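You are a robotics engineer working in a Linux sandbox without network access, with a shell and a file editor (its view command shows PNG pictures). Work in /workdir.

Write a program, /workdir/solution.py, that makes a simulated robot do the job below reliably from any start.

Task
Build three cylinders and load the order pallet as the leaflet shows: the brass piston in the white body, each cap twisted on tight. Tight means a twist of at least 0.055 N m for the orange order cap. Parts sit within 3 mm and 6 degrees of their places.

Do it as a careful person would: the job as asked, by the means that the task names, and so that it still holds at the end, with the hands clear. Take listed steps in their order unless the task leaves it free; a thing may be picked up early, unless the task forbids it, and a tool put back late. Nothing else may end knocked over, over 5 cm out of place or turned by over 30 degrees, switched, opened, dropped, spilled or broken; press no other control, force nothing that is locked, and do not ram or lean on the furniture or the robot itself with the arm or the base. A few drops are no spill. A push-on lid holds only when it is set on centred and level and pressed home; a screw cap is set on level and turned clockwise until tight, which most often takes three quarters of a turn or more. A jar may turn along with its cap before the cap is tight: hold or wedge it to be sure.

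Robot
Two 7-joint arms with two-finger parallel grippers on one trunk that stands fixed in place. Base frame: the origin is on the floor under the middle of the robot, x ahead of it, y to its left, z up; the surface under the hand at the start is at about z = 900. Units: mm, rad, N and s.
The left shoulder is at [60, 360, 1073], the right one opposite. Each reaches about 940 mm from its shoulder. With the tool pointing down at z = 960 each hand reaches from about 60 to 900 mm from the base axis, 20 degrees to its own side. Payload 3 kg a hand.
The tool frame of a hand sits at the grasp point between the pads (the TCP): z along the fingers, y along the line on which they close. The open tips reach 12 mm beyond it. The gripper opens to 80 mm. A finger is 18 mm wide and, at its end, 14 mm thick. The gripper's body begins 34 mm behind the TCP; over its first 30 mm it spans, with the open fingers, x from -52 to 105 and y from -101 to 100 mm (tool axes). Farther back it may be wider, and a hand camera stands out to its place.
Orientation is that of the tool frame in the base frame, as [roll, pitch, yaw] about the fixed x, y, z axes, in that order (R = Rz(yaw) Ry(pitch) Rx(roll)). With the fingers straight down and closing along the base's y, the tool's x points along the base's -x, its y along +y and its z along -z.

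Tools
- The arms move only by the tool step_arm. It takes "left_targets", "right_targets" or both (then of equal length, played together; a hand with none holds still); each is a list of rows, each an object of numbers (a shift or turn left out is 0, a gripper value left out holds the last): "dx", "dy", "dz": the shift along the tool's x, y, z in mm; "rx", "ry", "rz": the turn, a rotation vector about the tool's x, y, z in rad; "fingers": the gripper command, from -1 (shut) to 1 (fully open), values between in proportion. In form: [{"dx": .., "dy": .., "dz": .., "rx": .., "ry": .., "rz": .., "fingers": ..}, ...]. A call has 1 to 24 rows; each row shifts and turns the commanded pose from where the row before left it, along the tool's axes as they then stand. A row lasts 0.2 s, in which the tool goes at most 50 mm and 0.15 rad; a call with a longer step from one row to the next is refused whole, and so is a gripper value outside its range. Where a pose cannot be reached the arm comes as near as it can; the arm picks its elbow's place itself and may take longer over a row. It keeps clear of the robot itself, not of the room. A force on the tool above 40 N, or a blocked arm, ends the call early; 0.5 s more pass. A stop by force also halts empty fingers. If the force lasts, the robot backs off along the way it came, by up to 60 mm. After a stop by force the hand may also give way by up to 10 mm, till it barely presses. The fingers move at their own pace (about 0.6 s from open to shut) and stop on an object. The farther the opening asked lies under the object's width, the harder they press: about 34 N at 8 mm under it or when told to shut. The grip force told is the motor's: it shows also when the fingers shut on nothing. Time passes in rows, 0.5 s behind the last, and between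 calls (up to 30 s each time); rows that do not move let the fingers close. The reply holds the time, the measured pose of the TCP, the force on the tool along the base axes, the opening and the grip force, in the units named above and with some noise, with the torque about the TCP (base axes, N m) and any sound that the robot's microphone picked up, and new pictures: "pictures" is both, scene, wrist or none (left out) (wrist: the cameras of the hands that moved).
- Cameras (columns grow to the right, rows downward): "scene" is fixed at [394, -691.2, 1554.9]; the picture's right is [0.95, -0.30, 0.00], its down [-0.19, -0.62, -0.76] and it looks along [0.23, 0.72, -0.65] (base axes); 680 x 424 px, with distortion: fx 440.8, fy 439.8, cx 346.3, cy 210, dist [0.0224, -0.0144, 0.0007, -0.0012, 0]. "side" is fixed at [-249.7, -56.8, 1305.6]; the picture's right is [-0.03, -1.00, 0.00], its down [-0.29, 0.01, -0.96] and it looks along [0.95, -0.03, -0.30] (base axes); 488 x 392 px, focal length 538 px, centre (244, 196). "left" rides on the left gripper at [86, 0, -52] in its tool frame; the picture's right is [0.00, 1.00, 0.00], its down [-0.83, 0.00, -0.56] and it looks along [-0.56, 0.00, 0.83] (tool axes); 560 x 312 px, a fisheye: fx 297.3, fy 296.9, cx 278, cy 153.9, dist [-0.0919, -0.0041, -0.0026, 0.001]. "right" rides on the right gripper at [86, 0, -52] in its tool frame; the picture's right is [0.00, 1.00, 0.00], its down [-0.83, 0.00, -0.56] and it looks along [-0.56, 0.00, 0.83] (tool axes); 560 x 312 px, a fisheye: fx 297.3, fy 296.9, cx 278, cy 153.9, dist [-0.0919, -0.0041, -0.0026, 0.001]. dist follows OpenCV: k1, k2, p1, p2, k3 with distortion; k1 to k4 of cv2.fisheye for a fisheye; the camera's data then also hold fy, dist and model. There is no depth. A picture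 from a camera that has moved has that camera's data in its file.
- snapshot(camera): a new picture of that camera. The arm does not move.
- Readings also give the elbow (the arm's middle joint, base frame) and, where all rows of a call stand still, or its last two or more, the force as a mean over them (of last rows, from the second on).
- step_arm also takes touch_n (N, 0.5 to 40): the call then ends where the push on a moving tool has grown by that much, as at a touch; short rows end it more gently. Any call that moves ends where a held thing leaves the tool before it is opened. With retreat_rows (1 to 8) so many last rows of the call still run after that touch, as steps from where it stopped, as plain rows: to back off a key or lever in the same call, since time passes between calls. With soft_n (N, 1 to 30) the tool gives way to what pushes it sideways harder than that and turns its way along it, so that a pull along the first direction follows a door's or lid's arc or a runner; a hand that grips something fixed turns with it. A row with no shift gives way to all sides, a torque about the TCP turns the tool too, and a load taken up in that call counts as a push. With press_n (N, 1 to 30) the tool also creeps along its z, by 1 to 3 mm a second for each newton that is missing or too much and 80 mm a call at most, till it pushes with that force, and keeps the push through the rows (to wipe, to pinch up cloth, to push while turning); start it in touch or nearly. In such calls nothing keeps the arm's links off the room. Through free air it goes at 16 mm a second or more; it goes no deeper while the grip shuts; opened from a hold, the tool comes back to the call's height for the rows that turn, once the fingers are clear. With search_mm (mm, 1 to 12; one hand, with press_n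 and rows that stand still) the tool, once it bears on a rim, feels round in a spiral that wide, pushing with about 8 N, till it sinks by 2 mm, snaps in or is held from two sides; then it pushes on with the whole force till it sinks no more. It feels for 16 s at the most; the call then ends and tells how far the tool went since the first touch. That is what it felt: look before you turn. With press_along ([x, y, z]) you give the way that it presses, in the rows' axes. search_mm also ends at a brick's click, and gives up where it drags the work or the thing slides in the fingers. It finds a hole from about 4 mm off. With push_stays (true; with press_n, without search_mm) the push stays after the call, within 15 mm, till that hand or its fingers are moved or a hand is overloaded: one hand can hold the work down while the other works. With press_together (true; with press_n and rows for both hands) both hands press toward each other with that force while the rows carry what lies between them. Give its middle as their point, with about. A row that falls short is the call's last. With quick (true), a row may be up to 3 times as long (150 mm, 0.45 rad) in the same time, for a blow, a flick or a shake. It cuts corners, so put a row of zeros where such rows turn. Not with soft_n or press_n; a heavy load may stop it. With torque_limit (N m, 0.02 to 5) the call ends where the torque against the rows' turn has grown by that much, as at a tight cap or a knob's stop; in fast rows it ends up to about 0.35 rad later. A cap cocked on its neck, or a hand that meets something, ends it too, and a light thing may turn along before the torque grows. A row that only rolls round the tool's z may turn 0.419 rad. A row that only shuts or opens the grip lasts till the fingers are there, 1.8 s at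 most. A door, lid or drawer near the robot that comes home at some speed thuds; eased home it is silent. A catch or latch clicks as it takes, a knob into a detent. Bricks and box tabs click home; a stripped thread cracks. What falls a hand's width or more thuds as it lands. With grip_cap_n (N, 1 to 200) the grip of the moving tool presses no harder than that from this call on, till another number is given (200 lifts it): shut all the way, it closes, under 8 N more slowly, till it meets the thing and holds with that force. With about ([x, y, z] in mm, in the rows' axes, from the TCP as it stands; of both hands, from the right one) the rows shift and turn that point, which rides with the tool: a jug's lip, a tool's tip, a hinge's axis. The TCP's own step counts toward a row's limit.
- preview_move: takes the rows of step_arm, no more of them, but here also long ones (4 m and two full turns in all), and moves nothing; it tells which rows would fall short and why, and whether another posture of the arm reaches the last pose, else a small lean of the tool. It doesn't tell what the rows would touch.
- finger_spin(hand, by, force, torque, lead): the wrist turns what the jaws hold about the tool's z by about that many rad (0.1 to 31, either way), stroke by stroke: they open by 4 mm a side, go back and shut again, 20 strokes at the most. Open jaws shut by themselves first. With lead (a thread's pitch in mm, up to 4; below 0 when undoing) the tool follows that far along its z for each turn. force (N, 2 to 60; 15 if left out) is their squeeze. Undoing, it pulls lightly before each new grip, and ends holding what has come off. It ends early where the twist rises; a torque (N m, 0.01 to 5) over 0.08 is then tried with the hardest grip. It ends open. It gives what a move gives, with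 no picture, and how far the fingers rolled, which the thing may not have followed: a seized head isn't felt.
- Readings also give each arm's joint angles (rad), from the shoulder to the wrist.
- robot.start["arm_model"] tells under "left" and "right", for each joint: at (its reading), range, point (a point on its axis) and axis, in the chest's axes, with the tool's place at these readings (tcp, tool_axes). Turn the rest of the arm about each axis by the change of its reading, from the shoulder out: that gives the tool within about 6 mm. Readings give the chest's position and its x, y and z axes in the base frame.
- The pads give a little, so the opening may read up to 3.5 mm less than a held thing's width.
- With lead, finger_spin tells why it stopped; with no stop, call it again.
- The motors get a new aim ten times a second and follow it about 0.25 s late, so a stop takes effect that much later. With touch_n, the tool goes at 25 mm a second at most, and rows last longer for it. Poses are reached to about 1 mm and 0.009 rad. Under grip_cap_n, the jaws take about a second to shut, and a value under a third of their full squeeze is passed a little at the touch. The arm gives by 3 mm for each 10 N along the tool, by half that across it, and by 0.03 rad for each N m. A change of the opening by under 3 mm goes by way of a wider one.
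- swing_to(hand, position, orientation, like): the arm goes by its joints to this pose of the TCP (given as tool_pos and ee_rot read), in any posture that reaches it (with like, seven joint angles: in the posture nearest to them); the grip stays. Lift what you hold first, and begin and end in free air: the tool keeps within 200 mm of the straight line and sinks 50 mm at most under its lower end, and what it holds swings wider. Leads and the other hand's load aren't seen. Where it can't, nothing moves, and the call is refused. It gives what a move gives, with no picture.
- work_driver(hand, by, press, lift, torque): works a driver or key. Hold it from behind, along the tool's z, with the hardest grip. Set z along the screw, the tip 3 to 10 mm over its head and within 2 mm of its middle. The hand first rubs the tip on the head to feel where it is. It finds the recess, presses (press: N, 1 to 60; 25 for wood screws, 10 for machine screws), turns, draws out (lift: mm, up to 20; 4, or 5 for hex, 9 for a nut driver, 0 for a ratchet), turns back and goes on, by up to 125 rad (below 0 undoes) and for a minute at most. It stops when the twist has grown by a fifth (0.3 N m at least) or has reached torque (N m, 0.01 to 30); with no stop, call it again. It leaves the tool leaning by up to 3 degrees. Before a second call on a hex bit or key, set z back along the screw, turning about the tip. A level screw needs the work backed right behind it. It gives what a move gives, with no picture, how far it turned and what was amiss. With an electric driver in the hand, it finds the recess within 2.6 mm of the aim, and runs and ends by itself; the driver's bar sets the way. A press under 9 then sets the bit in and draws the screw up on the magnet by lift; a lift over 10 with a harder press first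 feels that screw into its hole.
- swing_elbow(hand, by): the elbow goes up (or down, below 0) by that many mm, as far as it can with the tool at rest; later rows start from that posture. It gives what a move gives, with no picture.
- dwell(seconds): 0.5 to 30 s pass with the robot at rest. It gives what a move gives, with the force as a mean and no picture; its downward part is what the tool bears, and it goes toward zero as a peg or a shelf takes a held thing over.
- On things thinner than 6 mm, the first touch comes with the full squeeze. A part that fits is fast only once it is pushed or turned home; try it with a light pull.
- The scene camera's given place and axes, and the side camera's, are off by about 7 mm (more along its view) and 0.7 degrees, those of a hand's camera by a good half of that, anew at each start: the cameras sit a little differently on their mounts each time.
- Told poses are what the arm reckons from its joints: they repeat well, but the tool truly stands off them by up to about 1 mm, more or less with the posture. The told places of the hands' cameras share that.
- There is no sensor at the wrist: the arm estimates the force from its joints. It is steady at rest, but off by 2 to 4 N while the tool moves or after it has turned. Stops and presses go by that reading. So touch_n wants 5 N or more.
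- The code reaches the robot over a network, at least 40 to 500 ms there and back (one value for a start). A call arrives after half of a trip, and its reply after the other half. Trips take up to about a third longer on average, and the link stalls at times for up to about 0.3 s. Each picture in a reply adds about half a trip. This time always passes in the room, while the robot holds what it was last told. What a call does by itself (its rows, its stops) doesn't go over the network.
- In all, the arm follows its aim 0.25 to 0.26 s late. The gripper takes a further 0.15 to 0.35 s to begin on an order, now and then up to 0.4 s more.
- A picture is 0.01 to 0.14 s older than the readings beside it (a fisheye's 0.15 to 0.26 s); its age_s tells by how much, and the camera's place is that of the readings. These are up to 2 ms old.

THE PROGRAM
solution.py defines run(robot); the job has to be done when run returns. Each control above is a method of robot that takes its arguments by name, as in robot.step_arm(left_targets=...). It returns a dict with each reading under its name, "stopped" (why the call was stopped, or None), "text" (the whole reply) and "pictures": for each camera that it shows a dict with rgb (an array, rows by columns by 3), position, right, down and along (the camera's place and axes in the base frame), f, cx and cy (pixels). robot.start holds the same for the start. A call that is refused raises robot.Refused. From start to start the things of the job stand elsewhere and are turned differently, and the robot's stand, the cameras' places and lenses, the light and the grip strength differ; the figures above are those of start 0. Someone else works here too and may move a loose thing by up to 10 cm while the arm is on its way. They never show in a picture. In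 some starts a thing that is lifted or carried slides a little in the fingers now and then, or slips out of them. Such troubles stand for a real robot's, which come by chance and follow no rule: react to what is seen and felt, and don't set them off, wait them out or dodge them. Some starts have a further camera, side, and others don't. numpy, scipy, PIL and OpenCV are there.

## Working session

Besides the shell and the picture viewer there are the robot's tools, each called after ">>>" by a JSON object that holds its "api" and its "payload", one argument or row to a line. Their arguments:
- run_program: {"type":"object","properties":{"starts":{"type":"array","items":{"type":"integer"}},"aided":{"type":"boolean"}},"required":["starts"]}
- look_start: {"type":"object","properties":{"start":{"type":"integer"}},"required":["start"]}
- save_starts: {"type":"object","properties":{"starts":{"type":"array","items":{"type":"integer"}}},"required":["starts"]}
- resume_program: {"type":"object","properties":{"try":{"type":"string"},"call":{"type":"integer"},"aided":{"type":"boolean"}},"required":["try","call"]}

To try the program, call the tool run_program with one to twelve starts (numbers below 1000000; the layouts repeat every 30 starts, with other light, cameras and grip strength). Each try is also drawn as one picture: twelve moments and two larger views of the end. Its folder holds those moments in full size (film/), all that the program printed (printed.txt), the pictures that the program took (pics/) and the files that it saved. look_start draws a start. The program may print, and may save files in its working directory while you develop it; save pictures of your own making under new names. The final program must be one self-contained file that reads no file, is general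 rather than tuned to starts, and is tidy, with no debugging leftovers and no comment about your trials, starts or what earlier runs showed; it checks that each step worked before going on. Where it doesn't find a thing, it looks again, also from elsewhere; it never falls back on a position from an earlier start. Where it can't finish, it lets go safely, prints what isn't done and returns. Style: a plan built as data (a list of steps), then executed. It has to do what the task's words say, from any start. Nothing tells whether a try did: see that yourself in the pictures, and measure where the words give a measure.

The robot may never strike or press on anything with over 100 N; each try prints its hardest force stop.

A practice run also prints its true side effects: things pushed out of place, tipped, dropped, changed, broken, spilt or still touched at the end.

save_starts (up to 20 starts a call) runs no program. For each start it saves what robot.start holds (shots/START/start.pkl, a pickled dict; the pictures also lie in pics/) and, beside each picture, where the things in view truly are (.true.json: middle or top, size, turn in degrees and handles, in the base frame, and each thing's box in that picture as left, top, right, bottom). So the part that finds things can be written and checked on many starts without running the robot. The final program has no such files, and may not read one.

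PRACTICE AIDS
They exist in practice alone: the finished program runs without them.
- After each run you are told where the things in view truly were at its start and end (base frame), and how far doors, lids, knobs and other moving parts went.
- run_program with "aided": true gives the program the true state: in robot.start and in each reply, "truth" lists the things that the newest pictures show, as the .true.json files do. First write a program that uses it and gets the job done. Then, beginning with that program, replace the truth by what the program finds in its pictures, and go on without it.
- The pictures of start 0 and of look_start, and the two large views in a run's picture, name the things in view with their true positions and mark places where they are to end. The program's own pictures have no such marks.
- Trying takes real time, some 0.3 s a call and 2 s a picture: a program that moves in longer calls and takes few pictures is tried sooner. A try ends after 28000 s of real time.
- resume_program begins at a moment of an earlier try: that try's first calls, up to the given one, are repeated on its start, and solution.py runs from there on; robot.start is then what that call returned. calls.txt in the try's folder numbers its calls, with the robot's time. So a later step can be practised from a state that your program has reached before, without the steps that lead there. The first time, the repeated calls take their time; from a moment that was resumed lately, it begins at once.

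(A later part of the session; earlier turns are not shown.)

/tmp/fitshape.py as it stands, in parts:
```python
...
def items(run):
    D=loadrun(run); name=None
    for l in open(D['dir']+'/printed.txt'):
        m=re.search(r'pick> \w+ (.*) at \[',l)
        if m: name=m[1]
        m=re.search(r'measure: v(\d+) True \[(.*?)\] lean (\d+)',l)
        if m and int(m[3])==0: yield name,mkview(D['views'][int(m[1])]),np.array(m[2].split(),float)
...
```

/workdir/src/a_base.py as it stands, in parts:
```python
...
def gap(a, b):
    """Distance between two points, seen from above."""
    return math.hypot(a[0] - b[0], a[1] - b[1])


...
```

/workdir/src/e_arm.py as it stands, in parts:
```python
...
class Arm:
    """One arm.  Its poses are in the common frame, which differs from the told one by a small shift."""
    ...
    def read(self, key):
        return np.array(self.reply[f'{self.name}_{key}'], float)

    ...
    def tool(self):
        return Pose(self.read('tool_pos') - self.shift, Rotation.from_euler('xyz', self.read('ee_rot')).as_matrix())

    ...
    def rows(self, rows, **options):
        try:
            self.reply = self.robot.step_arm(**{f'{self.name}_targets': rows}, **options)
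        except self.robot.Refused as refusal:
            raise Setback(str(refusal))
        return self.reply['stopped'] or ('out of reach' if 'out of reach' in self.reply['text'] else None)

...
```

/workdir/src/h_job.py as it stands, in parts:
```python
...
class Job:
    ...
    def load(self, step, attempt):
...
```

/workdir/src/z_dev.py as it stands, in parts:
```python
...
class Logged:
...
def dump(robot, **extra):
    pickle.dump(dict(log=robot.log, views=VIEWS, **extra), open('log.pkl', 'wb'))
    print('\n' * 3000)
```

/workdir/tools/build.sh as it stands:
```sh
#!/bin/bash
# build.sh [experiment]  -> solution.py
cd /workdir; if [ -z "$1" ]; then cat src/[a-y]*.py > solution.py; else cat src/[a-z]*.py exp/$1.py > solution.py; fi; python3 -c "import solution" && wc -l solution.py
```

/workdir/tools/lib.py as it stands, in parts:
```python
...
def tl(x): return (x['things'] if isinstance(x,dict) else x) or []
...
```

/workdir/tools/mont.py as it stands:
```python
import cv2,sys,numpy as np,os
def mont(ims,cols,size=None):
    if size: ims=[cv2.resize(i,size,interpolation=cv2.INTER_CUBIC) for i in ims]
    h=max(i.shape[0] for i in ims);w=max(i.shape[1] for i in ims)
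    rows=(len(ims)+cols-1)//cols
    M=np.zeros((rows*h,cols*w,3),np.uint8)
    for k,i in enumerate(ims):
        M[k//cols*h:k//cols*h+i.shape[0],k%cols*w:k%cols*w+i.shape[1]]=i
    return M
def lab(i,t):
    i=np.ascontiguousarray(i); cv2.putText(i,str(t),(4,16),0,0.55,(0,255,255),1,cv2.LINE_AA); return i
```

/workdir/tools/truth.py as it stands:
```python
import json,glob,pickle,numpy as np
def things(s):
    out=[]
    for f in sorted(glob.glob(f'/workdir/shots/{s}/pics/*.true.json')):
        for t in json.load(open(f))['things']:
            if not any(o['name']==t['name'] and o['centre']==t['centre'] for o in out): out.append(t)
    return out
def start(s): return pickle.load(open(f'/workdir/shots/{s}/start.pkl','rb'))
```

```bash
cd /workdir && cat > /tmp/rel.py <<'E'
exec(open('/workdir/tools/lib.py').read())
for r in sys.argv[1:]:
    D=pickle.load(open(f'/workdir/runs/{r}/log.pkl','rb')); H={}
    for i,(n,k,e) in enumerate(D['log'],1):
        if not e.get('pictures'): continue
        T=tl(e.get('truth'))
        for b in T:
            if 'body' in b['name'] and 'tray' not in b['name'] and b['foot_top_z'][0]>925:
                for c in T:
                    if 'cap' in c['name'] and gap(c['centre'],b['centre'])<9 and c['foot_top_z'][0]<b['foot_top_z'][1]+1.5:
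                        x=(int(c['yaw']-b['yaw'])%360,int(b['yaw']),int(c['foot_top_z'][1]-b['foot_top_z'][1]),round(gap(c['centre'],b['centre'])))
                        L=H.setdefault(b['name'].split()[0],[])
                        if not L or abs(L[-1][1][0]-x[0])>1 or abs(L[-1][1][1]-x[1])>3 or abs(L[-1][1][2]-x[2])>1: L.append((i,x))
    for k,L in H.items(): print(r,k,' '.join('#%d[rel %d(%d) body %d dz%d off%d]'%(i,x[0],x[0]%120,*x[1:]) for i,x in L[:6]))
E
python3 /tmp/rel.py 018_start{2,7,8,15,16,19,26,27} 015_start0 015_start3; cat exp/e[6-9].py 2>/dev/null | head -120; ls exp
```

```text
018_start2 blue #221[rel 200(80) body 178 dz5 off0] #234[rel 169(49) body 163 dz5 off0] #254[rel 164(44) body 143 dz5 off0]
018_start2 white #267[rel 348(108) body -104 dz5 off0] #279[rel 313(73) body -120 dz4 off0]
018_start7 blue #150[rel 290(50) body 149 dz5 off0] #169[rel 241(1) body 153 dz5 off0]
018_start7 white #180[rel 357(117) body -73 dz5 off0] #191[rel 353(113) body -71 dz5 off0] #204[rel 323(83) body -83 dz4 off0]
018_start7 green #216[rel 134(14) body -90 dz5 off0] #232[rel 98(98) body -92 dz5 off0]
018_start8 blue #150[rel 179(59) body -55 dz5 off0] #161[rel 143(23) body -143 dz5 off0] #177[rel 143(23) body 165 dz5 off0] #245[rel 142(22) body 160 dz5 off0]
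018_start8 white #188[rel 43(43) body -3 dz5 off0] #199[rel 7(7) body -63 dz4 off0] #211[rel 7(7) body -156 dz4 off0] #227[rel 7(7) body 118 dz4 off0] #245[rel 6(6) body 32 dz4 off0] #265[rel 7(7) body -64 dz4 off0]
018_start8 green #299[rel 228(108) body -51 dz5 off0] #309[rel 192(72) body -81 dz5 off0] #322[rel 191(71) body 154 dz5 off0] #338[rel 192(72) body 29 dz5 off0] #349[rel 192(72) body -97 dz5 off0] #370[rel 192(72) body -134 dz5 off0]
018_start15 blue #200[rel 109(109) body 104 dz9 off3] #216[rel 35(35) body 80 dz10 off6] #231[rel 318(78) body 53 dz9 off2] #235[rel 319(79) body 53 dz5 off0] #241[rel 313(73) body 69 dz5 off0] #265[rel 283(43) body 70 dz5 off0]
018_start15 white #276[rel 348(108) body 12 dz5 off0] #288[rel 312(72) body 2 dz4 off0] #307[rel 312(72) body -41 dz4 off0]
018_start15 green #319[rel 76(76) body -46 dz5 off0] #329[rel 69(69) body -47 dz5 off0] #342[rel 62(62) body -61 dz5 off0] #355[rel 42(42) body -62 dz5 off0] #373[rel 40(40) body -92 dz5 off0]
018_start16 blue #146[rel 203(83) body 47 dz5 off0] #162[rel 167(47) body 48 dz5 off0]
018_start16 white #173[rel 65(65) body 25 dz5 off0] #184[rel 49(49) body 28 dz5 off0] #204[rel 30(30) body 0 dz4 off0]
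018_start16 green #215[rel 325(85) body 94 dz5 off0] #230[rel 290(50) body 84 dz5 off0] #243[rel 289(49) body 75 dz5 off0] #279[rel 289(49) body 45 dz5 off0]
018_start19 blue #243[rel 48(48) body -147 dz5 off0] #257[rel 12(12) body -159 dz5 off0]
018_start19 white #281[rel 42(42) body -100 dz5 off0] #304[rel 6(6) body -105 dz4 off0]
018_start26 blue #205[rel 250(10) body 155 dz5 off0] #220[rel 214(94) body 154 dz5 off0]
018_start26 white #232[rel 56(56) body -11 dz5 off0] #244[rel 20(20) body -28 dz4 off0] #263[rel 20(20) body -69 dz4 off0]
018_start26 green #286[rel 21(21) body -90 dz5 off0] #296[rel 358(118) body -90 dz5 off0] #313[rel 345(105) body -119 dz5 off0]
018_start27 blue #140[rel 208(88) body -166 dz5 off0] #150[rel 200(80) body -166 dz5 off0] #169[rel 172(52) body -170 dz5 off0]
018_start27 white #180[rel 282(42) body 89 dz5 off0] #199[rel 245(5) body 77 dz4 off0]
018_start27 green #210[rel 23(23) body 67 dz5 off0] #220[rel 8(8) body 69 dz5 off0] #237[rel 347(107) body 45 dz5 off0]
015_start0 blue #178[rel 145(25) body -100 dz9 off2] #198[rel 57(57) body -127 dz5 off0] #234[rel 20(20) body -157 dz5 off0] #265[rel 21(21) body 134 dz5 off0]
015_start0 white #278[rel 69(69) body -85 dz5 off0] #306[rel 33(33) body -118 dz4 off0] #346[rel 33(33) body 174 dz4 off0] #361[rel 32(32) body 155 dz4 off0]
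015_start0 green #371[rel 317(77) body 44 dz5 off0] #404[rel 280(40) body 17 dz5 off0]
015_start3 blue #146[rel 148(28) body -53 dz9 off2] #165[rel 44(44) body -64 dz9 off2] #171[rel 45(45) body -65 dz5 off0] #193[rel 9(9) body -93 dz5 off0]
015_start3 white #205[rel 158(38) body 171 dz5 off0] #232[rel 123(3) body 137 dz4 off0] #259[rel 123(3) body 67 dz4 off0] #286[rel 123(3) body 1 dz4 off0] #295[rel 123(3) body -24 dz4 off0] #321[rel 123(3) body -93 dz4 off0]
015_start3 green #387[rel 183(63) body -137 dz5 off0] #414[rel 147(27) body -165 dz5 off0] #441[rel 147(27) body 129 dz5 off0]
def run(robot):
    b=Bot2(robot); h=b.h='right'
    def tr(tag=''):
        T=b.last['truth']; T=T['things'] if isinstance(T,dict) else T
        g=[t for t in T if 'green' in t['name']][0]; c=[t for t in T if 'cap' in t['name'] and abs(t['centre'][0]-554)<12 and abs(t['centre'][1]+47)<12][0]
        pl=[t for t in T if 'pallet' in t['name']]
        L=b.last;Q=b.meas(h)[1]
        print(tag,len(b.log),'yaw %.0f'%math.degrees(math.atan2(-Q[1,0],-Q[0,0])),L['right_tool_pos'],'body',g['yaw'],g['centre'][:2],'cap',c['yaw'],c['foot_top_z'],'rel',(c['yaw']-g['yaw']+180)%360-180,'F',L['right_contact_force'],'Tz',L['right_ft_torque'][2],pl and (pl[0]['centre'][:2],pl[0]['yaw']))
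    p,R=b.pose(h)
    b.go(h,p+[0,0,6],R); b.go(h,p+[-0.7,0,6],down(math.radians(100))); tr()
    b.go(h,p+[-0.7,0,-6],None,step=2,touch_n=6); tr()
    for press,n in ((5,12),(10,4),(15,4),(22,4),(30,4)):
        for i in range(n):
            r=b.do('step_arm',right_targets=[{'rz':0.07}]*2,press_n=press); tr(press)
    b.do('snapshot',camera='right')
    b.grip(h,50); tr()
    b.go(h,b.pose(h)[0]+[0,0,30],None,pic='wrist'); tr()
    b.save()
def run(robot):
    b=Bot2(robot); h=b.h='right'
    def tr(tag=''):
        T=b.last['truth']; T=T['things'] if isinstance(T,dict) else T
        L=b.last;Q=b.meas(h)[1];p=L['right_tool_pos']
        g=[t for t in T if 'green' in t['name']]; c=[t for t in T if 'cap' in t['name'] and abs(t['centre'][0]-p[0])<12 and abs(t['centre'][1]-p[1])<12]
        if not(g and c): print(tag,'unseen'); return 999
        g,c=g[0],c[0]; rel=(c['yaw']-g['yaw']+180)%360-180
        print(tag,len(b.log),'yaw %.1f'%math.degrees(math.atan2(-Q[1,0],-Q[0,0])),'body',g['yaw'],g['foot_top_z'],'cap',c['yaw'],c['foot_top_z'],'rel',rel,'F',L['right_contact_force'])
        return rel
    def tz(n=5):
        a=np.array([[r['left_ft_torque'][2],r['right_ft_torque'][2]] for r in (b.do('dwell',seconds=0.5) for i in range(n))]); return 'TzL %.3f TzR %.3f'%tuple(a.mean(0))
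    p,R=b.pose(h)
    b.go(h,p+[0,0,6],R); b.go(h,p+[-0.7,0,6],down(math.radians(100)))
    b.go(h,p+[-0.7,0,-6],None,step=2,touch_n=6)
    for i in range(8):
        r=b.do('step_arm',right_targets=[{'rz':0.07}]*2,press_n=5)
        if tr()<109: break
    b.go(h,b.pose(h)[0]+[0,0,40],None,step=10,pic='wrist'); tr('lifted')
    b.go(h,[450,0,1150],down(math.radians(0)),pic='wrist'); tr()
    Rl=down(-math.pi/2,math.pi/2)
    c=np.array([450-2.5,0.5,1150-2.3-12-13.5])
    b.go('left',c+[0,120,0],Rl,fingers=0.6); b.go('left',c,Rl,step=15,pic='both'); b.grip('left',0,pictures='both'); tr(tz())
    for i in range(16):
        r=b.do('step_arm',right_targets=[{'rz':0.035}]); tr(tz(4))
    b.do('snapshot',camera='left')
    b.save()
def run(robot):
    b=Bot2(robot)
    b.go('left',[450,330,1200],down(0),say=False)
    c=robot.start['pictures']['scene']
    al=np.array(c['along']);ri=np.array(c['right']);dn=np.array(c['down']);P=np.array(c['position'])
    al/=np.linalg.norm(al); ri-=al*(al@ri); ri/=np.linalg.norm(ri); dn=np.cross(al,ri)
    # tool y along the view, z along picture down
    for k,(R,d) in enumerate([(np.stack([-ri,-al*-1,dn],1),380),(np.stack([al,ri,dn],1),380),(np.stack([ri,-al,dn],1),380),(np.stack([-al,-ri,dn],1),380)]):
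        R=R.copy(); R[:,1]=np.cross(R[:,2],R[:,0])
        p=P+al*d+dn*50
        try:
            r=b.do('swing_to',hand='right',position=p.tolist(),orientation=Rot.from_matrix(R).as_euler('xyz').tolist())
            b.say('right',p)
            b.do('step_arm',right_targets=[{'fingers':1 if k%2 else 0},{}],pictures='both')
        except robot.Refused as e: print(k,e)
    b.save()
base.py
base2.py
d1.py
e1.py
e2.py
e20.py
e3.py
e4.py
e5.py
e6.py
e7.py
e8.py
full.py
tw.py
```

```bash
cd /workdir && for r in 010 011 012; do echo == $r; grep -v '^$' runs/${r}_start0/printed.txt | cut -c1-210 | head -40; done; cat exp/tw.py; grep -v '^$' runs/017_start0/printed.txt | cut -c1-200 | head -50
```

```text
== 010
 a turn about the tool's z of: [0.698, -5.585]
chest positio
 #1 t=63.3 r [555.7 -46.7 976.2]  yaw -0.922 F [0.1, -1.0, 3.9] T [-0.01, -0.06, 0.07] w 38.7 g 33.8
       [('green ', 46.0, 0, [934.0, 960.0]), ('red or', 94.0, 0, [937.0, 958.0]), ('black ', -15.0, 0, [942.0, 956.0]), ('orange', 37.0, 1, [959.0, 967.0])]
 #2 t=64.2 r [555.8 -47.4 976.2]  yaw -1.060 F [-0.4, -2.1, 4.8] T [0.09, 0.09, -0.1] w 38.7 g 34.3
       [('green ', 45.0, 0, [934.0, 959.0]), ('red or', 93.0, 0, [937.0, 958.0]), ('black ', -15.0, 0, [942.0, 956.0]), ('orange', 29.0, 1, [958.0, 967.0])]
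 #3 t=65.2 r [555.3 -47.4 976. ]  yaw -1.208 F [-1.2, -2.6, 5.9] T [0.13, -0.03, 0.04] w 38.7 g 34.0
       [('green ', 44.0, 1, [934.0, 960.0]), ('red or', 92.0, 1, [937.0, 958.0]), ('black ', -16.0, 1, [942.0, 956.0]), ('orange', 21.0, 1, [958.0, 967.0])]
 #4 t=66.2 r [555.5 -47.7 976. ]  yaw -1.348 F [-1.1, -0.3, 5.7] T [-0.11, 0.1, -0.03] w 38.7 g 33.9
       [('green ', 43.0, 0, [934.0, 959.0]), ('red or', 92.0, 0, [937.0, 958.0]), ('black ', -17.0, 0, [942.0, 956.0]), ('orange', 13.0, 1, [958.0, 967.0])]
 #5 t=67.2 r [555.6 -47.7 976. ]  yaw -1.487 F [-0.9, -3.5, 6.3] T [0.15, 0.19, 0.0] w 38.7 g 33.7
       [('green ', 43.0, 0, [934.0, 959.0]), ('red or', 91.0, 0, [937.0, 958.0]), ('black ', -18.0, 0, [942.0, 956.0]), ('orange', 5.0, 1, [958.0, 967.0])]
 #6 t=68.1 r [555.3 -47.7 975.8]  yaw -1.625 F [-0.1, -1.5, 3.8] T [-0.01, 0.17, 0.02] w 38.7 g 33.6
       [('green ', 42.0, 0, [934.0, 960.0]), ('red or', 90.0, 0, [937.0, 958.0]), ('black ', -19.0, 0, [942.0, 956.0]), ('orange', -3.0, 1, [958.0, 967.0])]
 #7 t=69.1 r [554.6 -47.2 973.1]  yaw -1.763 F [-1.3, -1.6, -1.2] T [-0.01, -0.12, -0.13] w 38.7 g 34.3
       [('green ', 44.0, 0, [934.0, 960.0]), ('red or', 93.0, 0, [938.0, 959.0]), ('black ', -14.0, 0, [942.0, 957.0]), ('orange', -11.0, 1, [956.0, 965.0])]
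 #8 t=70.1 r [555.3 -47.4 972.4]  yaw -1.901 F [-2.8, -1.7, 5.8] T [0.19, -0.1, -0.12] w 38.7 g 34.2
       [('green ', 45.0, 0, [934.0, 959.0]), ('red or', 94.0, 0, [937.0, 958.0]), ('black ', -13.0, 0, [942.0, 956.0]), ('orange', -19.0, 0, [955.0, 964.0])]
 #9 t=71.0 r [555.2 -47.5 972.1]  yaw -2.048 F [-1.9, -1.7, 3.4] T [0.11, -0.1, -0.1] w 38.7 g 34.2
       [('green ', 43.0, 0, [934.0, 959.0]), ('red or', 93.0, 0, [937.0, 958.0]), ('black ', -14.0, 0, [942.0, 956.0]), ('orange', -27.0, 0, [955.0, 964.0])]
 #10 t=72.0 r [555.1 -47.3 971.8]  yaw -2.182 F [0.4, -2.1, 4.6] T [0.14, 0.13, -0.16] w 38.7 g 34.3
       [('green ', 40.0, 0, [934.0, 959.0]), ('red or', 89.0, 0, [937.0, 958.0]), ('black ', -18.0, 0, [942.0, 956.0]), ('orange', -35.0, 0, [955.0, 964.0])]
   >> step_arm ['right hand out of reach, approached as far as the arm can: row 2 (row 2: joint 7 at its end (1 is at the shoulder); short by 0.0 mm and 0.052 rad)']
 #11 t=73.0 r [555.3 -47.1 971.6]  yaw -2.273 F [-0.1, -2.2, 6.4] T [0.18, 0.09, -0.1] w 38.7 g 33.8
       [('green ', 36.0, 0, [934.0, 960.0]), ('red or', 85.0, 0, [937.0, 958.0]), ('black ', -22.0, 0, [942.0, 956.0]), ('orange', -40.0, 1, [955.0, 964.0])]
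   >> step_arm ['right hand out of reach, approached as far as the arm can: row 1 (row 1: joint 7 at its end (1 is at the shoulder); short by 0.0 mm and 0.07 rad)']
 #12 t=73.8 r [555.4 -47.1 971.6]  yaw -2.273 F [-0.3, -1.8, 6.0] T [0.19, 0.05, -0.11] w 38.7 g 33.9
       [('green ', 36.0, 0, [934.0, 960.0]), ('red or', 85.0, 0, [937.0, 958.0]), ('black ', -22.0, 0, [942.0, 956.0]), ('orange', -40.0, 1, [955.0, 964.0])]
   >> step_arm ['right hand out of reach, approached as far as the arm can: row 1 (row 1: joint 7 at its end (1 is at the shoulder); short by 0.0 mm and 0.07 rad)']
 #13 t=74.5 r [555.3 -47.4 971.5]  yaw -2.273 F [-0.1, -0.9, 5.5] T [0.06, -0.01, -0.06] w 38.7 g 33.9
       [('green ', 36.0, 0, [934.0, 959.0]), ('red or', 85.0, 0, [937.0, 958.0]), ('black ', -22.0, 0, [942.0, 956.0]), ('orange', -40.0, 0, [955.0, 964.0])]
   >> step_arm ['right hand out of reach, approached as far as the arm can: row 1 (row 1: joint 7 at its end (1 is at the shoulder); short by 0.0 mm and 0.07 rad)']
 #14 t=75.3 r [555.3 -47.3 971.5]  yaw -2.273 F [-0.1, -1.0, 5.6] T [0.07, -0.01, -0.07] w 38.7 g 34.2
       [('green ', 36.0, 0, [934.0, 959.0]), ('red or', 85.0, 0, [937.0, 958.0]), ('black ', -22.0, 0, [942.0, 956.0]), ('orange', -40.0, 0, [955.0, 964.0])]
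== 011
 #1 t=63.2 r [555.5 -46.9 982. ] [-0.5 -0.2 -0.4] yaw -0.786 F [-0.3, -0.6, 0.3] T [0.12, -0.02, -0.03] w 38.7 g 33.8
 #2 t=67.8 r [555.2 -46.7 981.9] [-0.1  0.  -0.5] yaw 1.748 F [-1.3, 0.6, 0.4] T [-0.07, 0.14, 0.29] w 38.7 g 34.2
 2 yaw 100 [555.2, -46.7, 981.9] body 47.0 [554.0, -47.0] cap -170.0 [964.0, 973.0] rel 143.0 F [-1.3, 0.6, 0.4] Tz 0.29 ([618.0, -30.0], 135.0)
STOPPED stopped in row 5 (right hand): the force on the tool changed by as much as was asked; the commanded pose now lies on the row's line, as far along as the tool got
   >> step_arm ["stopped in row 5 (right hand): the force on the tool changed by as much as was asked; the commanded pose now lies on the row's line, as far along as the tool got"]
 #3 t=69.4 r [555.5 -46.8 976.1] [ 0.2 -0.1  5.7] yaw 1.748 F [-0.5, 1.3, 1.6] T [-0.14, -0.1, 0.01] w 38.7 g 33.6
 3 yaw 100 [555.5, -46.8, 976.1] body 47.0 [554.0, -47.0] cap -170.0 [959.0, 967.0] rel 143.0 F [-0.5, 1.3, 1.6] Tz 0.01 ([618.0, -30.0], 135.0)
5 4 yaw 92 [555.3, -46.4, 975.8] body 46.0 [554.0, -47.0] cap -178.0 [958.0, 967.0] rel 136.0 F [-0.8, -0.9, 5.2] Tz 0.13 ([618.0, -30.0], 135.0)
5 5 yaw 84 [555.2, -47.0, 973.9] body 46.0 [555.0, -47.0] cap 174.0 [956.0, 966.0] rel 128.0 F [-0.3, 0.0, 0.6] Tz 0.06 ([618.0, -30.0], 135.0)
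5 6 yaw 76 [555.2, -46.5, 972.9] body 45.0 [555.0, -47.0] cap 166.0 [955.0, 964.0] rel 121.0 F [-0.1, -0.5, 4.8] Tz 0.06 ([618.0, -30.0], 135.0)
5 7 yaw 68 [555.3, -46.9, 972.9] body 45.0 [555.0, -48.0] cap 158.0 [955.0, 964.0] rel 113.0 F [-1.9, -1.1, 4.9] Tz -0.09 ([618.0, -30.0], 135.0)
5 8 yaw 60 [555.3, -46.8, 972.8] body 43.0 [555.0, -47.0] cap 150.0 [955.0, 964.0] rel 107.0 F [-1.0, 0.3, 4.6] Tz -0.05 ([618.0, -30.0], 135.0)
5 9 yaw 52 [555.5, -46.7, 972.8] body 38.0 [555.0, -47.0] cap 142.0 [955.0, 964.0] rel 104.0 F [-0.7, -0.1, 4.6] Tz -0.11 ([618.0, -30.0], 135.0)
5 10 yaw 44 [555.5, -46.6, 972.6] body 34.0 [555.0, -47.0] cap 134.0 [955.0, 964.0] rel 100.0 F [0.2, -1.5, 6.6] Tz 0.01 ([618.0, -30.0], 135.0)
5 11 yaw 36 [555.6, -46.5, 972.7] body 26.0 [555.0, -47.0] cap 126.0 [955.0, 964.0] rel 100.0 F [0.0, -1.2, 5.1] Tz -0.07 ([618.0, -30.0], 135.0)
5 12 yaw 28 [555.7, -47.0, 972.7] body 18.0 [555.0, -47.0] cap 118.0 [955.0, 964.0] rel 100.0 F [-0.7, -0.8, 5.1] Tz -0.14 ([618.0, -30.0], 135.0)
5 13 yaw 20 [555.6, -46.8, 972.7] body 11.0 [555.0, -47.0] cap 110.0 [955.0, 964.0] rel 99.0 F [0.1, 0.5, 4.1] Tz -0.08 ([618.0, -30.0], 135.0)
5 14 yaw 12 [555.8, -47.0, 972.8] body 5.0 [555.0, -47.0] cap 102.0 [955.0, 964.0] rel 97.0 F [0.7, 0.1, 3.2] Tz -0.19 ([618.0, -30.0], 135.0)
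5 15 yaw 4 [555.6, -46.7, 972.8] body 1.0 [555.0, -47.0] cap 94.0 [955.0, 964.0] rel 93.0 F [-2.5, -2.8, 6.3] Tz -0.2 ([618.0, -30.0], 135.0)
10 16 yaw -4 [555.6, -46.8, 972.7] body -7.0 [555.0, -47.0] cap 86.0 [955.0, 964.0] rel 93.0 F [-1.4, -0.9, 9.9] Tz -0.28 ([618.0, -30.0], 135.0)
10 17 yaw -12 [555.4, -46.8, 972.6] body -15.0 [555.0, -47.0] cap 78.0 [955.0, 964.0] rel 93.0 F [-2.0, -3.3, 9.1] Tz -0.27 ([618.0, -30.0], 135.0)
10 18 yaw -20 [555.2, -46.3, 972.5] body -23.0 [554.0, -46.0] cap 70.0 [955.0, 964.0] rel 93.0 F [-3.7, -4.6, 12.3] Tz -0.12 ([618.0, -30.0], 135.0)
10 19 yaw -28 [555.3, -46.6, 972.5] body -31.0 [555.0, -46.0] cap 62.0 [955.0, 964.0] rel 93.0 F [-3.2, -3.3, 9.5] Tz -0.23 ([618.0, -30.0], 135.0)
15 20 yaw -36 [555.3, -46.5, 972.4] body -39.0 [555.0, -46.0] cap 54.0 [955.0, 964.0] rel 93.0 F [-3.9, -5.9, 14.4] Tz -0.28 ([618.0, -30.0], 135.0)
15 21 yaw -44 [555.1, -46.5, 972.4] body -47.0 [555.0, -46.0] cap 46.0 [955.0, 963.0] rel 93.0 F [-2.0, -4.6, 16.8] Tz -0.27 ([618.0, -30.0], 135.0)
15 22 yaw -52 [555.1, -46.5, 972.4] body -55.0 [555.0, -46.0] cap 38.0 [955.0, 964.0] rel 93.0 F [-1.9, -4.4, 13.4] Tz -0.27 ([618.0, -30.0], 135.0)
15 23 yaw -60 [555.2, -46.6, 972.4] body -63.0 [555.0, -46.0] cap 30.0 [955.0, 964.0] rel 93.0 F [-4.9, -5.8, 15.1] Tz -0.19 ([619.0, -30.0], 135.0)
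22 24 yaw -68 [555.5, -46.5, 972.1] body -70.0 [555.0, -46.0] cap 22.0 [955.0, 963.0] rel 92.0 F [-2.8, -4.3, 20.7] Tz -0.19 ([619.0, -30.0], 135.0)
22 25 yaw -76 [555.4, -46.5, 972.1] body -79.0 [555.0, -46.0] cap 14.0 [955.0, 963.0] rel 93.0 F [-2.1, -4.9, 21.6] Tz -0.25 ([619.0, -30.0], 135.0)
22 26 yaw -84 [555.2, -46.2, 972.1] body -86.0 [555.0, -46.0] cap 7.0 [955.0, 964.0] rel 93.0 F [-3.2, -3.2, 20.5] Tz -0.14 ([619.0, -30.0], 135.0)
22 27 yaw -92 [555.1, -46.4, 971.9] body -94.0 [555.0, -46.0] cap -1.0 [955.0, 964.0] rel 93.0 F [-3.7, -5.9, 22.1] Tz -0.27 ([619.0, -30.0], 135.0)
30 28 yaw -100 [555.0, -46.3, 971.6] body -101.0 [555.0, -46.0] cap -9.0 [955.0, 964.0] rel 92.0 F [-9.6, -6.7, 32.2] Tz -0.15 ([619.0, -30.0], 135.0)
30 29 yaw -108 [555.2, -46.3, 971.4] body -109.0 [556.0, -46.0] cap -17.0 [955.0, 964.0] rel 92.0 F [-8.3, -5.1, 29.7] Tz -0.27 ([619.0, -30.0], 135.0)
30 30 yaw -116 [555.1, -46.1, 971.0] body -117.0 [555.0, -46.0] cap -25.0 [955.0, 964.0] rel 92.0 F [-5.9, -3.0, 29.7] Tz -0.33 ([619.0, -30.0], 135.0)
30 31 yaw -124 [555.4, -46.4, 970.8] body -125.0 [556.0, -46.0] cap -33.0 [955.0, 964.0] rel 92.0 F [-4.8, -3.3, 28.9] Tz -0.27 ([619.0, -30.0], 135.0)
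grip #33 t=99.1 r [555.6 -46.4 971.3]  yaw -2.172 F [2.8, -1.6, -0.5] T [0.09, -0.08, -0.42] w 49.9 g 0.0
 33 yaw -124 [555.6, -46.4, 971.3] body -125.0 [556.0, -46.0] cap -33.0 [955.0, 964.0] rel 92.0 F [2.8, -1.6, -0.5] Tz -0.42 ([620.0, -30.0], 135.0)
 #34 t=99.8 r [554.9 -46.3 988.2] [ -0.5   0.1 -12.6] yaw -2.172 F [1.5, -0.7, -2.1] T [0.09, -0.32, -0.42] w 49.9 g 0.1
 34 yaw -124 [554.9, -46.3, 988.2] body -125.0 [556.0, -46.0] cap -33.0 [955.0, 964.0] rel 92.0 F [1.5, -0.7, -2.1] Tz -0.42 ([620.0, -30.0], 135.0)
== 012
 #1 t=63.2 r [555.5 -46.9 982. ] [-0.5 -0.2 -0.4] yaw -0.786 F [-0.3, -0.6, 0.3] T [0.12, -0.02, -0.03] w 38.7 g 33.8
 #2 t=67.8 r [555.2 -46.7 981.9] [-0.1  0.  -0.5] yaw 1.748 F [-1.3, 0.6, 0.4] T [-0.07, 0.14, 0.29] w 38.7 g 34.2
STOPPED stopped in row 5 (right hand): the force on the tool changed by as much as was asked; the commanded pose now lies on the row's line, as far along as the tool got
   >> step_arm ["stopped in row 5 (right hand): the force on the tool changed by as much as was asked; the commanded pose now lies on the row's line, as far along as the tool got"]
 #3 t=69.4 r [555.5 -46.8 976.1] [ 0.2 -0.1  5.7] yaw 1.748 F [-0.5, 1.3, 1.6] T [-0.14, -0.1, 0.01] w 38.7 g 33.6
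 4 yaw 92.1 body 46.0 [934.0, 960.0] cap -178.0 [958.0, 967.0] rel 136.0 F [-0.8, -0.9, 5.2]
 5 yaw 84.1 body 46.0 [934.0, 961.0] cap 174.0 [956.0, 966.0] rel 128.0 F [-0.3, 0.0, 0.6]
 6 yaw 75.9 body 45.0 [934.0, 960.0] cap 166.0 [955.0, 964.0] rel 121.0 F [-0.8, -1.5, 6.3]
 7 yaw 67.9 body 45.0 [934.0, 959.0] cap 158.0 [955.0, 964.0] rel 113.0 F [-0.6, 0.2, 4.4]
 8 yaw 60.0 body 42.0 [934.0, 959.0] cap 150.0 [955.0, 964.0] rel 108.0 F [-1.1, 0.1, 4.9]
 #9 t=75.6 r [ 555.5  -46.9 1010.7] [ 0.2 -0.1 -2.1] yaw 1.050 F [-1.5, -1.7, -0.5] T [0.14, -0.16, -0.08] w 38.7 g 33.9
lifted 9 yaw 60.1 body 42.0 [972.0, 997.0] cap 150.0 [993.0, 1002.0] rel 108.0 F [-1.5, -1.7, -0.5]
 #10 t=77.8 r [ 450.4   -0.2 1148.7] [ 0.4 -0.2 -1.3] yaw 0.002 F [1.5, 0.3, 0.6] T [-0.01, -0.12, -0.23] w 38.7 g 33.9
 10 yaw 0.1 body -18.0 [1110.0, 1136.0] cap 90.0 [1131.0, 1140.0] rel 108.0 F [1.5, 0.3, 0.6]
 #11 t=81.4 l [ 446.8  120.4 1122.3] [-0.7 -0.1  0.1] yaw -1.664 F [-2.0, 2.7, -2.1] T [-0.5, 0.19, 0.31] w 64.2 g 0.1
 #12 t=83.5 l [ 448.1    0.4 1121.8] [ 0.6 -0.1 -0.4] yaw -0.992 F [-2.7, 2.3, -0.7] T [-0.3, 0.21, 0.3] w 64.2 g 0.1
grip #13 t=85.5 l [ 448.5    0.6 1121.5]  yaw 0.075 F [-0.2, 2.3, -2.0] T [-0.36, 0.26, 0.32] w 39.3 g 33.7
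TzL 0.344 TzR -0.248 18 yaw 0.2 body -18.0 [1110.0, 1136.0] cap 90.0 [1131.0, 1140.0] rel 108.0 F [-1.9, 0.7, -0.3]
TzL 0.260 TzR -0.253 23 yaw -2.1 body -18.0 [1110.0, 1136.0] cap 88.0 [1132.0, 1141.0] rel 106.0 F [-2.9, 0.2, -1.1]
TzL 0.280 TzR -0.207 28 yaw -4.0 body -18.0 [1110.0, 1136.0] cap 86.0 [1131.0, 1140.0] rel 104.0 F [-1.9, -1.1, 0.1]
TzL 0.270 TzR -0.102 33 yaw -6.1 body -18.0 [1110.0, 1136.0] cap 84.0 [1131.0, 1140.0] rel 102.0 F [-2.3, -1.7, 0.1]
TzL 0.297 TzR -0.117 38 yaw -7.8 body -18.0 [1110.0, 1136.0] cap 82.0 [1131.0, 1140.0] rel 100.0 F [-2.7, -0.7, -1.6]
TzL 0.245 TzR -0.122 43 yaw -10.1 body -18.0 [1110.0, 1136.0] cap 80.0 [1131.0, 1141.0] rel 98.0 F [-2.7, -0.7, -0.4]
TzL 0.300 TzR -0.120 48 yaw -11.9 body -18.0 [1110.0, 1136.0] cap 78.0 [1131.0, 1140.0] rel 96.0 F [-2.6, -1.0, 1.1]
TzL 0.375 TzR -0.180 53 yaw -13.9 body -18.0 [1110.0, 1136.0] cap 76.0 [1131.0, 1140.0] rel 94.0 F [-2.4, -0.7, 0.1]
TzL 0.160 TzR -0.140 58 yaw -15.6 body -18.0 [1110.0, 1136.0] cap 74.0 [1131.0, 1140.0] rel 92.0 F [-1.9, -1.7, 0.4]
TzL -0.145 TzR 0.223 63 yaw -17.3 body -19.0 [1110.0, 1136.0] cap 73.0 [1131.0, 1140.0] rel 92.0 F [-5.1, -3.0, 0.1]
TzL 0.095 TzR 0.143 68 yaw -19.4 body -20.0 [1110.0, 1136.0] cap 73.0 [1131.0, 1140.0] rel 93.0 F [-2.6, -3.2, -0.3]
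TzL 0.043 TzR 0.065 73 yaw -21.5 body -20.0 [1110.0, 1136.0] cap 73.0 [1131.0, 1140.0] rel 93.0 F [-1.2, -1.7, 0.9]
TzL 0.060 TzR 0.028 78 yaw -23.8 body -20.0 [1110.0, 1136.0] cap 73.0 [1131.0, 1140.0] rel 93.0 F [-3.1, -2.4, 1.0]
TzL 0.130 TzR 0.090 83 yaw -25.7 body -20.0 [1110.0, 1136.0] cap 73.0 [1131.0, 1140.0] rel 93.0 F [-1.6, -3.8, 1.1]
TzL -0.005 TzR 0.170 88 yaw -27.6 body -20.0 [1110.0, 1136.0] cap 72.0 [1131.0, 1140.0] rel 92.0 F [0.7, -3.3, -1.7]
TzL -0.020 TzR 0.195 93 yaw -29.6 body -20.0 [1111.0, 1136.0] cap 72.0 [1132.0, 1140.0] rel 92.0 F [1.9, -3.1, -0.4]
TzL -0.185 TzR 0.148 98 yaw -31.4 body -22.0 [1110.0, 1136.0] cap 71.0 [1131.0, 1140.0] rel 93.0 F [0.6, -2.2, -0.7]
def run(robot):
    robot=Logged(robot); arm=Arm(robot,'right')
    def tw(n,step,**k):
        h0=arm.tool.heading
        s=arm.rows([{'rz':step}]*n,**k)
        print(k,'step',step,'turned %.2f'%wrap(h0-arm.tool.heading),'z %.1f'%arm.tool.p[2],'xy',arm.tool.p[:2],'F',arm.read('contact_force'),'Tz',arm.read('ft_torque')[2],(s or '')[:110])
        T=robot.last['truth']; T=T['things'] if isinstance(T,dict) else T
        print('      ',[(t['name'].split()[0],t['yaw']) for t in T if t['size'][0]<45 and gap(t['centre'],arm.tool.p)<9 and t['name'].split()[0] in('white','orange')])
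    def regrip(back):
        arm.rows([{'fingers':0.3}])
        if back: arm.rows([{'rz':-0.3}]*round(back/0.3+1)+[{'rz':0.15}]*2)
        else: arm.rows([{'rz':0.05}])
        arm.rows([{'fingers':-1}])
    tw(2,0.05,press_n=5)
    tw(20,0.05,press_n=20,torque_limit=0.07)
    tw(10,0.05,press_n=20,torque_limit=0.07)
    for press,lims in ((20,(0.07,0.1,0.13,0.16)),(10,(0.05,0.07,0.1)),(25,(0.1,0.14,0.18))):
        for lim in lims:
            regrip(0.3)
            tw(8,0.05,press_n=press,torque_limit=lim)
    print('free air')
    arm.rows([{'fingers':0.3}]); arm.rows([{'dz':-30}])
    for lim in (0.02,0.04,0.07):
        arm.rows([{'rz':-0.3}]*3); tw(10,0.05,torque_limit=lim); arm.rows([{'rz':0.05}]*2); tw(10,0.05,torque_limit=lim)
    dump(robot)
{'press_n': 5} step 0.05 turned 0.10 z 971.3 xy [597.  -84.4] F [ 0.2 -2.2  5.4] Tz -0.06 
       [('white', -86.0), ('orange', -22.0)]
   #2 stopped: stopped in row 13 (right hand): the torque grew by the amount asked; the commanded pose is now the measured on
{'press_n': 20, 'torque_limit': 0.07} step 0.05 turned 0.58 z 971.1 xy [597.7 -85.2] F [-1.7 -0.5  3.3] Tz -0.01 stopped in row 13 (right hand): the torque grew by the amount asked; the commanded pose
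       [('white', -88.0), ('orange', -56.0)]
   #3 stopped: stopped in row 3 (right hand): the torque grew by the amount asked; the commanded pose is now the measured one
{'press_n': 20, 'torque_limit': 0.07} step 0.05 turned 0.04 z 971.1 xy [597.4 -85.1] F [-0.5 -1.7  3.1] Tz -0.03 stopped in row 3 (right hand): the torque grew by the amount asked; the commanded pose 
       [('white', -90.0), ('orange', -58.0)]
   #7 stopped: stopped in row 4 (right hand): the torque grew by the amount asked; the commanded pose is now the measured one
{'press_n': 20, 'torque_limit': 0.07} step 0.05 turned 0.14 z 970.0 xy [598.2 -85.1] F [-0.1 -2.5  3.6] Tz -0.18 stopped in row 4 (right hand): the torque grew by the amount asked; the commanded pose 
       [('white', -98.0), ('orange', -65.0)]
   #11 stopped: stopped in row 3 (right hand): the torque grew by the amount asked; the commanded pose is now the measured one
{'press_n': 20, 'torque_limit': 0.1} step 0.05 turned 0.07 z 968.3 xy [598.9 -84.9] F [0.3 0.5 1. ] Tz -0.07 stopped in row 3 (right hand): the torque grew by the amount asked; the commanded pose is n
       [('white', -101.0), ('orange', -68.0)]
   #15 stopped: stopped in row 6 (right hand): the torque grew by the amount asked; the commanded pose is now the measured one
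{'press_n': 20, 'torque_limit': 0.13} step 0.05 turned 0.23 z 968.2 xy [600.5 -85.3] F [1.6 0.7 1.6] Tz -0.06 stopped in row 6 (right hand): the torque grew by the amount asked; the commanded pose is 
       [('white', -115.0), ('orange', -83.0)]
   #19 stopped: stopped in row 4 (right hand): the torque grew by the amount asked; the commanded pose is now the measured one
{'press_n': 20, 'torque_limit': 0.16} step 0.05 turned 0.11 z 966.8 xy [601.1 -84.1] F [ 2.1 -0.3  1.5] Tz 0.0 stopped in row 4 (right hand): the torque grew by the amount asked; the commanded pose is
       [('white', -121.0), ('orange', -89.0)]
   #23 stopped: stopped in row 4 (right hand): the torque grew by the amount asked; the commanded pose is now the measured one
{'press_n': 10, 'torque_limit': 0.05} step 0.05 turned 0.09 z 966.5 xy [601.3 -83.6] F [1.5 0.9 1.9] Tz 0.0 stopped in row 4 (right hand): the torque grew by the amount asked; the commanded pose is no
       [('white', -126.0), ('orange', -93.0)]
   #27 stopped: stopped in row 4 (right hand): the torque grew by the amount asked; the commanded pose is now the measured one
{'press_n': 10, 'torque_limit': 0.07} step 0.05 turned 0.14 z 966.0 xy [601.7 -83.3] F [1.1 1.  3.9] Tz -0.08 stopped in row 4 (right hand): the torque grew by the amount asked; the commanded pose is 
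       [('white', -133.0), ('orange', -101.0)]
{'press_n': 10, 'torque_limit': 0.1} step 0.05 turned 0.40 z 964.9 xy [602.7 -83.7] F [ 1.3 -2.  10. ] Tz -0.1 
       [('white', -155.0), ('orange', -122.0)]
   #35 stopped: stopped in row 5 (right hand): the torque grew by the amount asked; the commanded pose is now the measured one
{'press_n': 25, 'torque_limit': 0.1} step 0.05 turned 0.13 z 959.3 xy [602.9 -83.1] F [ 1.4 -2.2  2.3] Tz -0.07 stopped in row 5 (right hand): the torque grew by the amount asked; the commanded pose i
       [('white', -160.0), ('orange', -128.0)]
   #39 stopped: stopped in row 7 (right hand): the torque grew by the amount asked; the commanded pose is now the measured one
{'press_n': 25, 'torque_limit': 0.14} step 0.05 turned 0.23 z 958.0 xy [603.7 -82.7] F [-2.  -2.   5.8] Tz -0.03 stopped in row 7 (right hand): the torque grew by the amount asked; the commanded pose 
       [('white', -172.0), ('orange', -140.0)]
{'press_n': 25, 'torque_limit': 0.18} step 0.05 turned 0.39 z 957.0 xy [605.3 -83.2] F [-1.8 -4.4 25.2] Tz 0.0 
       [('white', 163.0), ('orange', -164.0)]
free air
   #47 stopped: stopped in row 7 (right hand): the torque grew by the amount asked; the commanded pose is now the measured one
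{'torque_limit': 0.02} step 0.05 turned 0.28 z 974.6 xy [603.8 -82.6] F [-1.7  0.3 -1. ] Tz -0.12 stopped in row 7 (right hand): the torque grew by the amount asked; the commanded pose is now the meas
       [('white', 165.0), ('orange', -162.0)]
   #49 stopped: stopped in row 4 (right hand): the torque grew by the amount asked; the commanded pose is now the measured one
{'torque_limit': 0.02} step 0.05 turned 0.09 z 974.7 xy [603.8 -83.4] F [ 1.5 -1.4  0.2] Tz 0.02 stopped in row 4 (right hand): the torque grew by the amount asked; the commanded pose is now the measu
       [('white', 165.0), ('orange', -162.0)]
   #51 stopped: stopped in row 4 (right hand): the torque grew by the amount asked; the commanded pose is now the measured one
{'torque_limit': 0.04} step 0.05 turned 0.11 z 974.0 xy [602.  -84.4] F [-2.  -1.2  0.8] Tz 0.02 stopped in row 4 (right hand): the torque grew by the amount asked; the commanded pose is now the measu
       [('white', 165.0), ('orange', -162.0)]
   #53 stopped: stopped in row 2 (right hand): the torque grew by the amount asked; the commanded pose is now the measured one
{'torque_limit': 0.04} step 0.05 turned 0.02 z 973.1 xy [602.3 -84.8] F [ 1.1 -2.2 -0.5] Tz 0.12 stopped in row 2 (right hand): the torque grew by the amount asked; the commanded pose is now the measu
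       [('white', 165.0), ('orange', -162.0)]
   #55 stopped: stopped in row 9 (right hand): the torque grew by the amount asked; the commanded pose is now the measured one
```

```bash
cd /workdir && grep -n 'grip_cap\|tighten' runs/018_start16/printed.txt | head; cat > exp/tw2.py <<'E'
def run(robot):
    robot=Logged(robot); arm=Arm(robot,'left')
    def rel():
        T=robot.last['truth']; T=T['things'] if isinstance(T,dict) else T
        return [(t['name'].split()[0],t['yaw'],*t['centre'][:2]) for t in T if (t['size'][0]<45 and gap(t['centre'],arm.tool.p)<9 and t['name'].split()[0] in('blue','orange')) or 'pallet' in t['name']]
    def tz(n,sec=0.5):
        a=[]
        for i in range(n):
            arm.reply=robot.dwell(seconds=sec); a.append([arm.read('ft_torque')[2],arm.read('contact_force')[2]])
        a=np.array(a); print('    ',sec,'Tz',a[:,0],'mean %.3f sd %.3f'%(a[:,0].mean(),a[:,0].std()),'Fz %.1f..%.1f'%(a[0,1],a[-1,1])); return a[:,0].mean()
    z0=arm.tool.p[2]
    for press,n in ((28,20),(20,8),(10,8),(28,8),(5,8)):
        arm.rows([{}]*5,press_n=press,push_stays=True); print('pressed',arm.read('contact_force'),arm.tool.p)
        arm.rows([{'rz':0.05}]*n,press_n=press,push_stays=True); print(press,'turned',arm.read('contact_force'),arm.tool.p,arm.read('ft_torque'),rel())
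        a=tz(10)
        arm.rows([{'fingers':0.3}]); print('opened',arm.read('contact_force'),arm.tool.p,arm.tool.heading)
        b=tz(10); print('  DIFF %.3f'%(a-b),rel())
        if press==20: tz(6,3); print(arm.reply['text'])
        arm.rows([{'dz':float(arm.tool.p[2]-z0),'rz':-0.1}]+[{'rz':-0.1}]*(n//2-1)); arm.rows([{'fingers':-1}])
    dump(robot)
E
tools/build.sh tw2
```

```text
175:#152   grip_cap: left stroke 1.9 raised 0.8 w38.3 h49 p-0.00 z 973.0
184:#162   tighten: True T red [375, 309] y-110 t0 z[937, 958] | black [375, 310] y49 t0 z[942, 956] | blue [376, 309] y48 t0 z[934, 959] | orange [376, 309] y-145 t0 z[955, 964]
203:#179   grip_cap: left stroke 1.9 raised 1.3 w38.3 h59 p-0.01 z 971.3
207:#184   tighten: False T white [441, 309] y28 t0 z[934, 957] | brass [441, 310] y31 t0 z[937, 958] | black [440, 310] y-71 t0 z[942, 956] | orange [441, 309] y77 t0 z[953, 962]
211:#190   grip_cap: left stroke 1.9 raised 1.1 w38.1 h59 p0.00 z 970.7
224:#204   tighten: True T white [443, 310] y0 t0 z[934, 957] | brass [442, 310] y2 t0 z[937, 958] | black [442, 310] y-100 t0 z[942, 956] | orange [443, 310] y30 t0 z[953, 961]
243:#221   grip_cap: left stroke 2.4 raised 1.0 w38.1 h0 p-0.00 z 973.7
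251:#230   tighten: False T green [443, 425] y84 t0 z[934, 959] | red [443, 425] y147 t0 z[937, 958] | black [443, 426] y-131 t180 z[942, 956] | orange [443, 425] y14 t0 z[955, 964]
255:#236   grip_cap: left stroke 2.4 raised 0.4 w38.6 h0 p-0.00 z 973.2
261:#243   tighten: False T green [444, 427] y75 t0 z[934, 959] | red [445, 428] y138 t0 z[937, 958] | black [445, 429] y-140 t180 z[942, 956] | orange [444, 427] y4 t0 z[955, 964]
1808 solution.py
```

>>> {"api": "resume_program", "payload": {
  "try": "018_start16",
  "call": 152,
  "aided": true
}}

```text
start 16: the program ran to its end; ended at 544 s after 133 calls; force stops 0; side effects: po cap1 is still touched; picture: runs/020_start16/film.png
truly, at the start (base frame, mm): green order body middle [464.0, 673.0, 912.0], turned 94.0 degrees; red order piston middle [473.0, 94.0, 914.0], turned -102.0 degrees; black order spring middle [500.0, 305.0, 907.0], turned 39.0 degrees; white order body middle [426.0, 503.0, 915.0], turned 101.0 degrees; brass order piston middle [438.0, 241.0, 914.0], turned -21.0 degrees; black order spring middle [369.0, 174.0, 911.0], turned -75.0 degrees; blue order body middle [350.0, 635.0, 912.0], turned 2.0 degrees; red order piston middle [315.0, 273.0, 910.0], turned 21.0 degrees; black order spring middle [520.0, 240.0, 908.0], turned -91.0 degrees; data carrier middle [378.0, 565.0, 913.0], turned -90.0 degrees; orange order cap middle [372.0, 226.0, 908.0], turned 90.0 degrees; orange order cap middle [551.0, 130.0, 904.0], turned 173.0 degrees; orange order cap middle [372.0, 94.0, 908.0], turned 90.0 degrees; order parts tray middle [418.0, 160.0, 904.0], turned -90.0 degrees; order body tray middle [418.0, 534.0, 904.0], turned -90.0 degrees; order pallet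 middle [408.0, 366.0, 920.0], turned -180.0 degrees
truly, at the end (base frame, mm): green order body middle [442.0, 423.0, 947.0], turned 93.0 degrees; red order piston middle [375.0, 310.0, 948.0], turned 140.0 degrees; black order spring middle [374.0, 311.0, 950.0], turned -60.0 degrees; white order body middle [442.0, 309.0, 946.0], turned 24.0 degrees; brass order piston middle [441.0, 310.0, 948.0], turned 27.0 degrees; black order spring middle [441.0, 309.0, 949.0], turned -76.0 degrees; blue order body middle [375.0, 309.0, 947.0], turned -62.0 degrees; red order piston middle [441.0, 423.0, 948.0], turned 157.0 degrees; black order spring middle [441.0, 422.0, 949.0], turned -122.0 degrees; data carrier middle [378.0, 565.0, 913.0], turned -90.0 degrees; orange order cap middle [372.0, 226.0, 908.0], turned 90.0 degrees; orange order cap middle [375.0, 309.0, 960.0], turned 105.0 degrees; orange order cap middle [372.0, 94.0, 908.0], turned 90.0 degrees; order pallet middle [409.0, 367.0, 920.0], turned 180.0 degrees; order parts tray middle [418.0, 160.0, 904.0], turned -90.0 degrees; hex key set middle [525.0, 420.0, 914.0], turned -90.0 degrees
```

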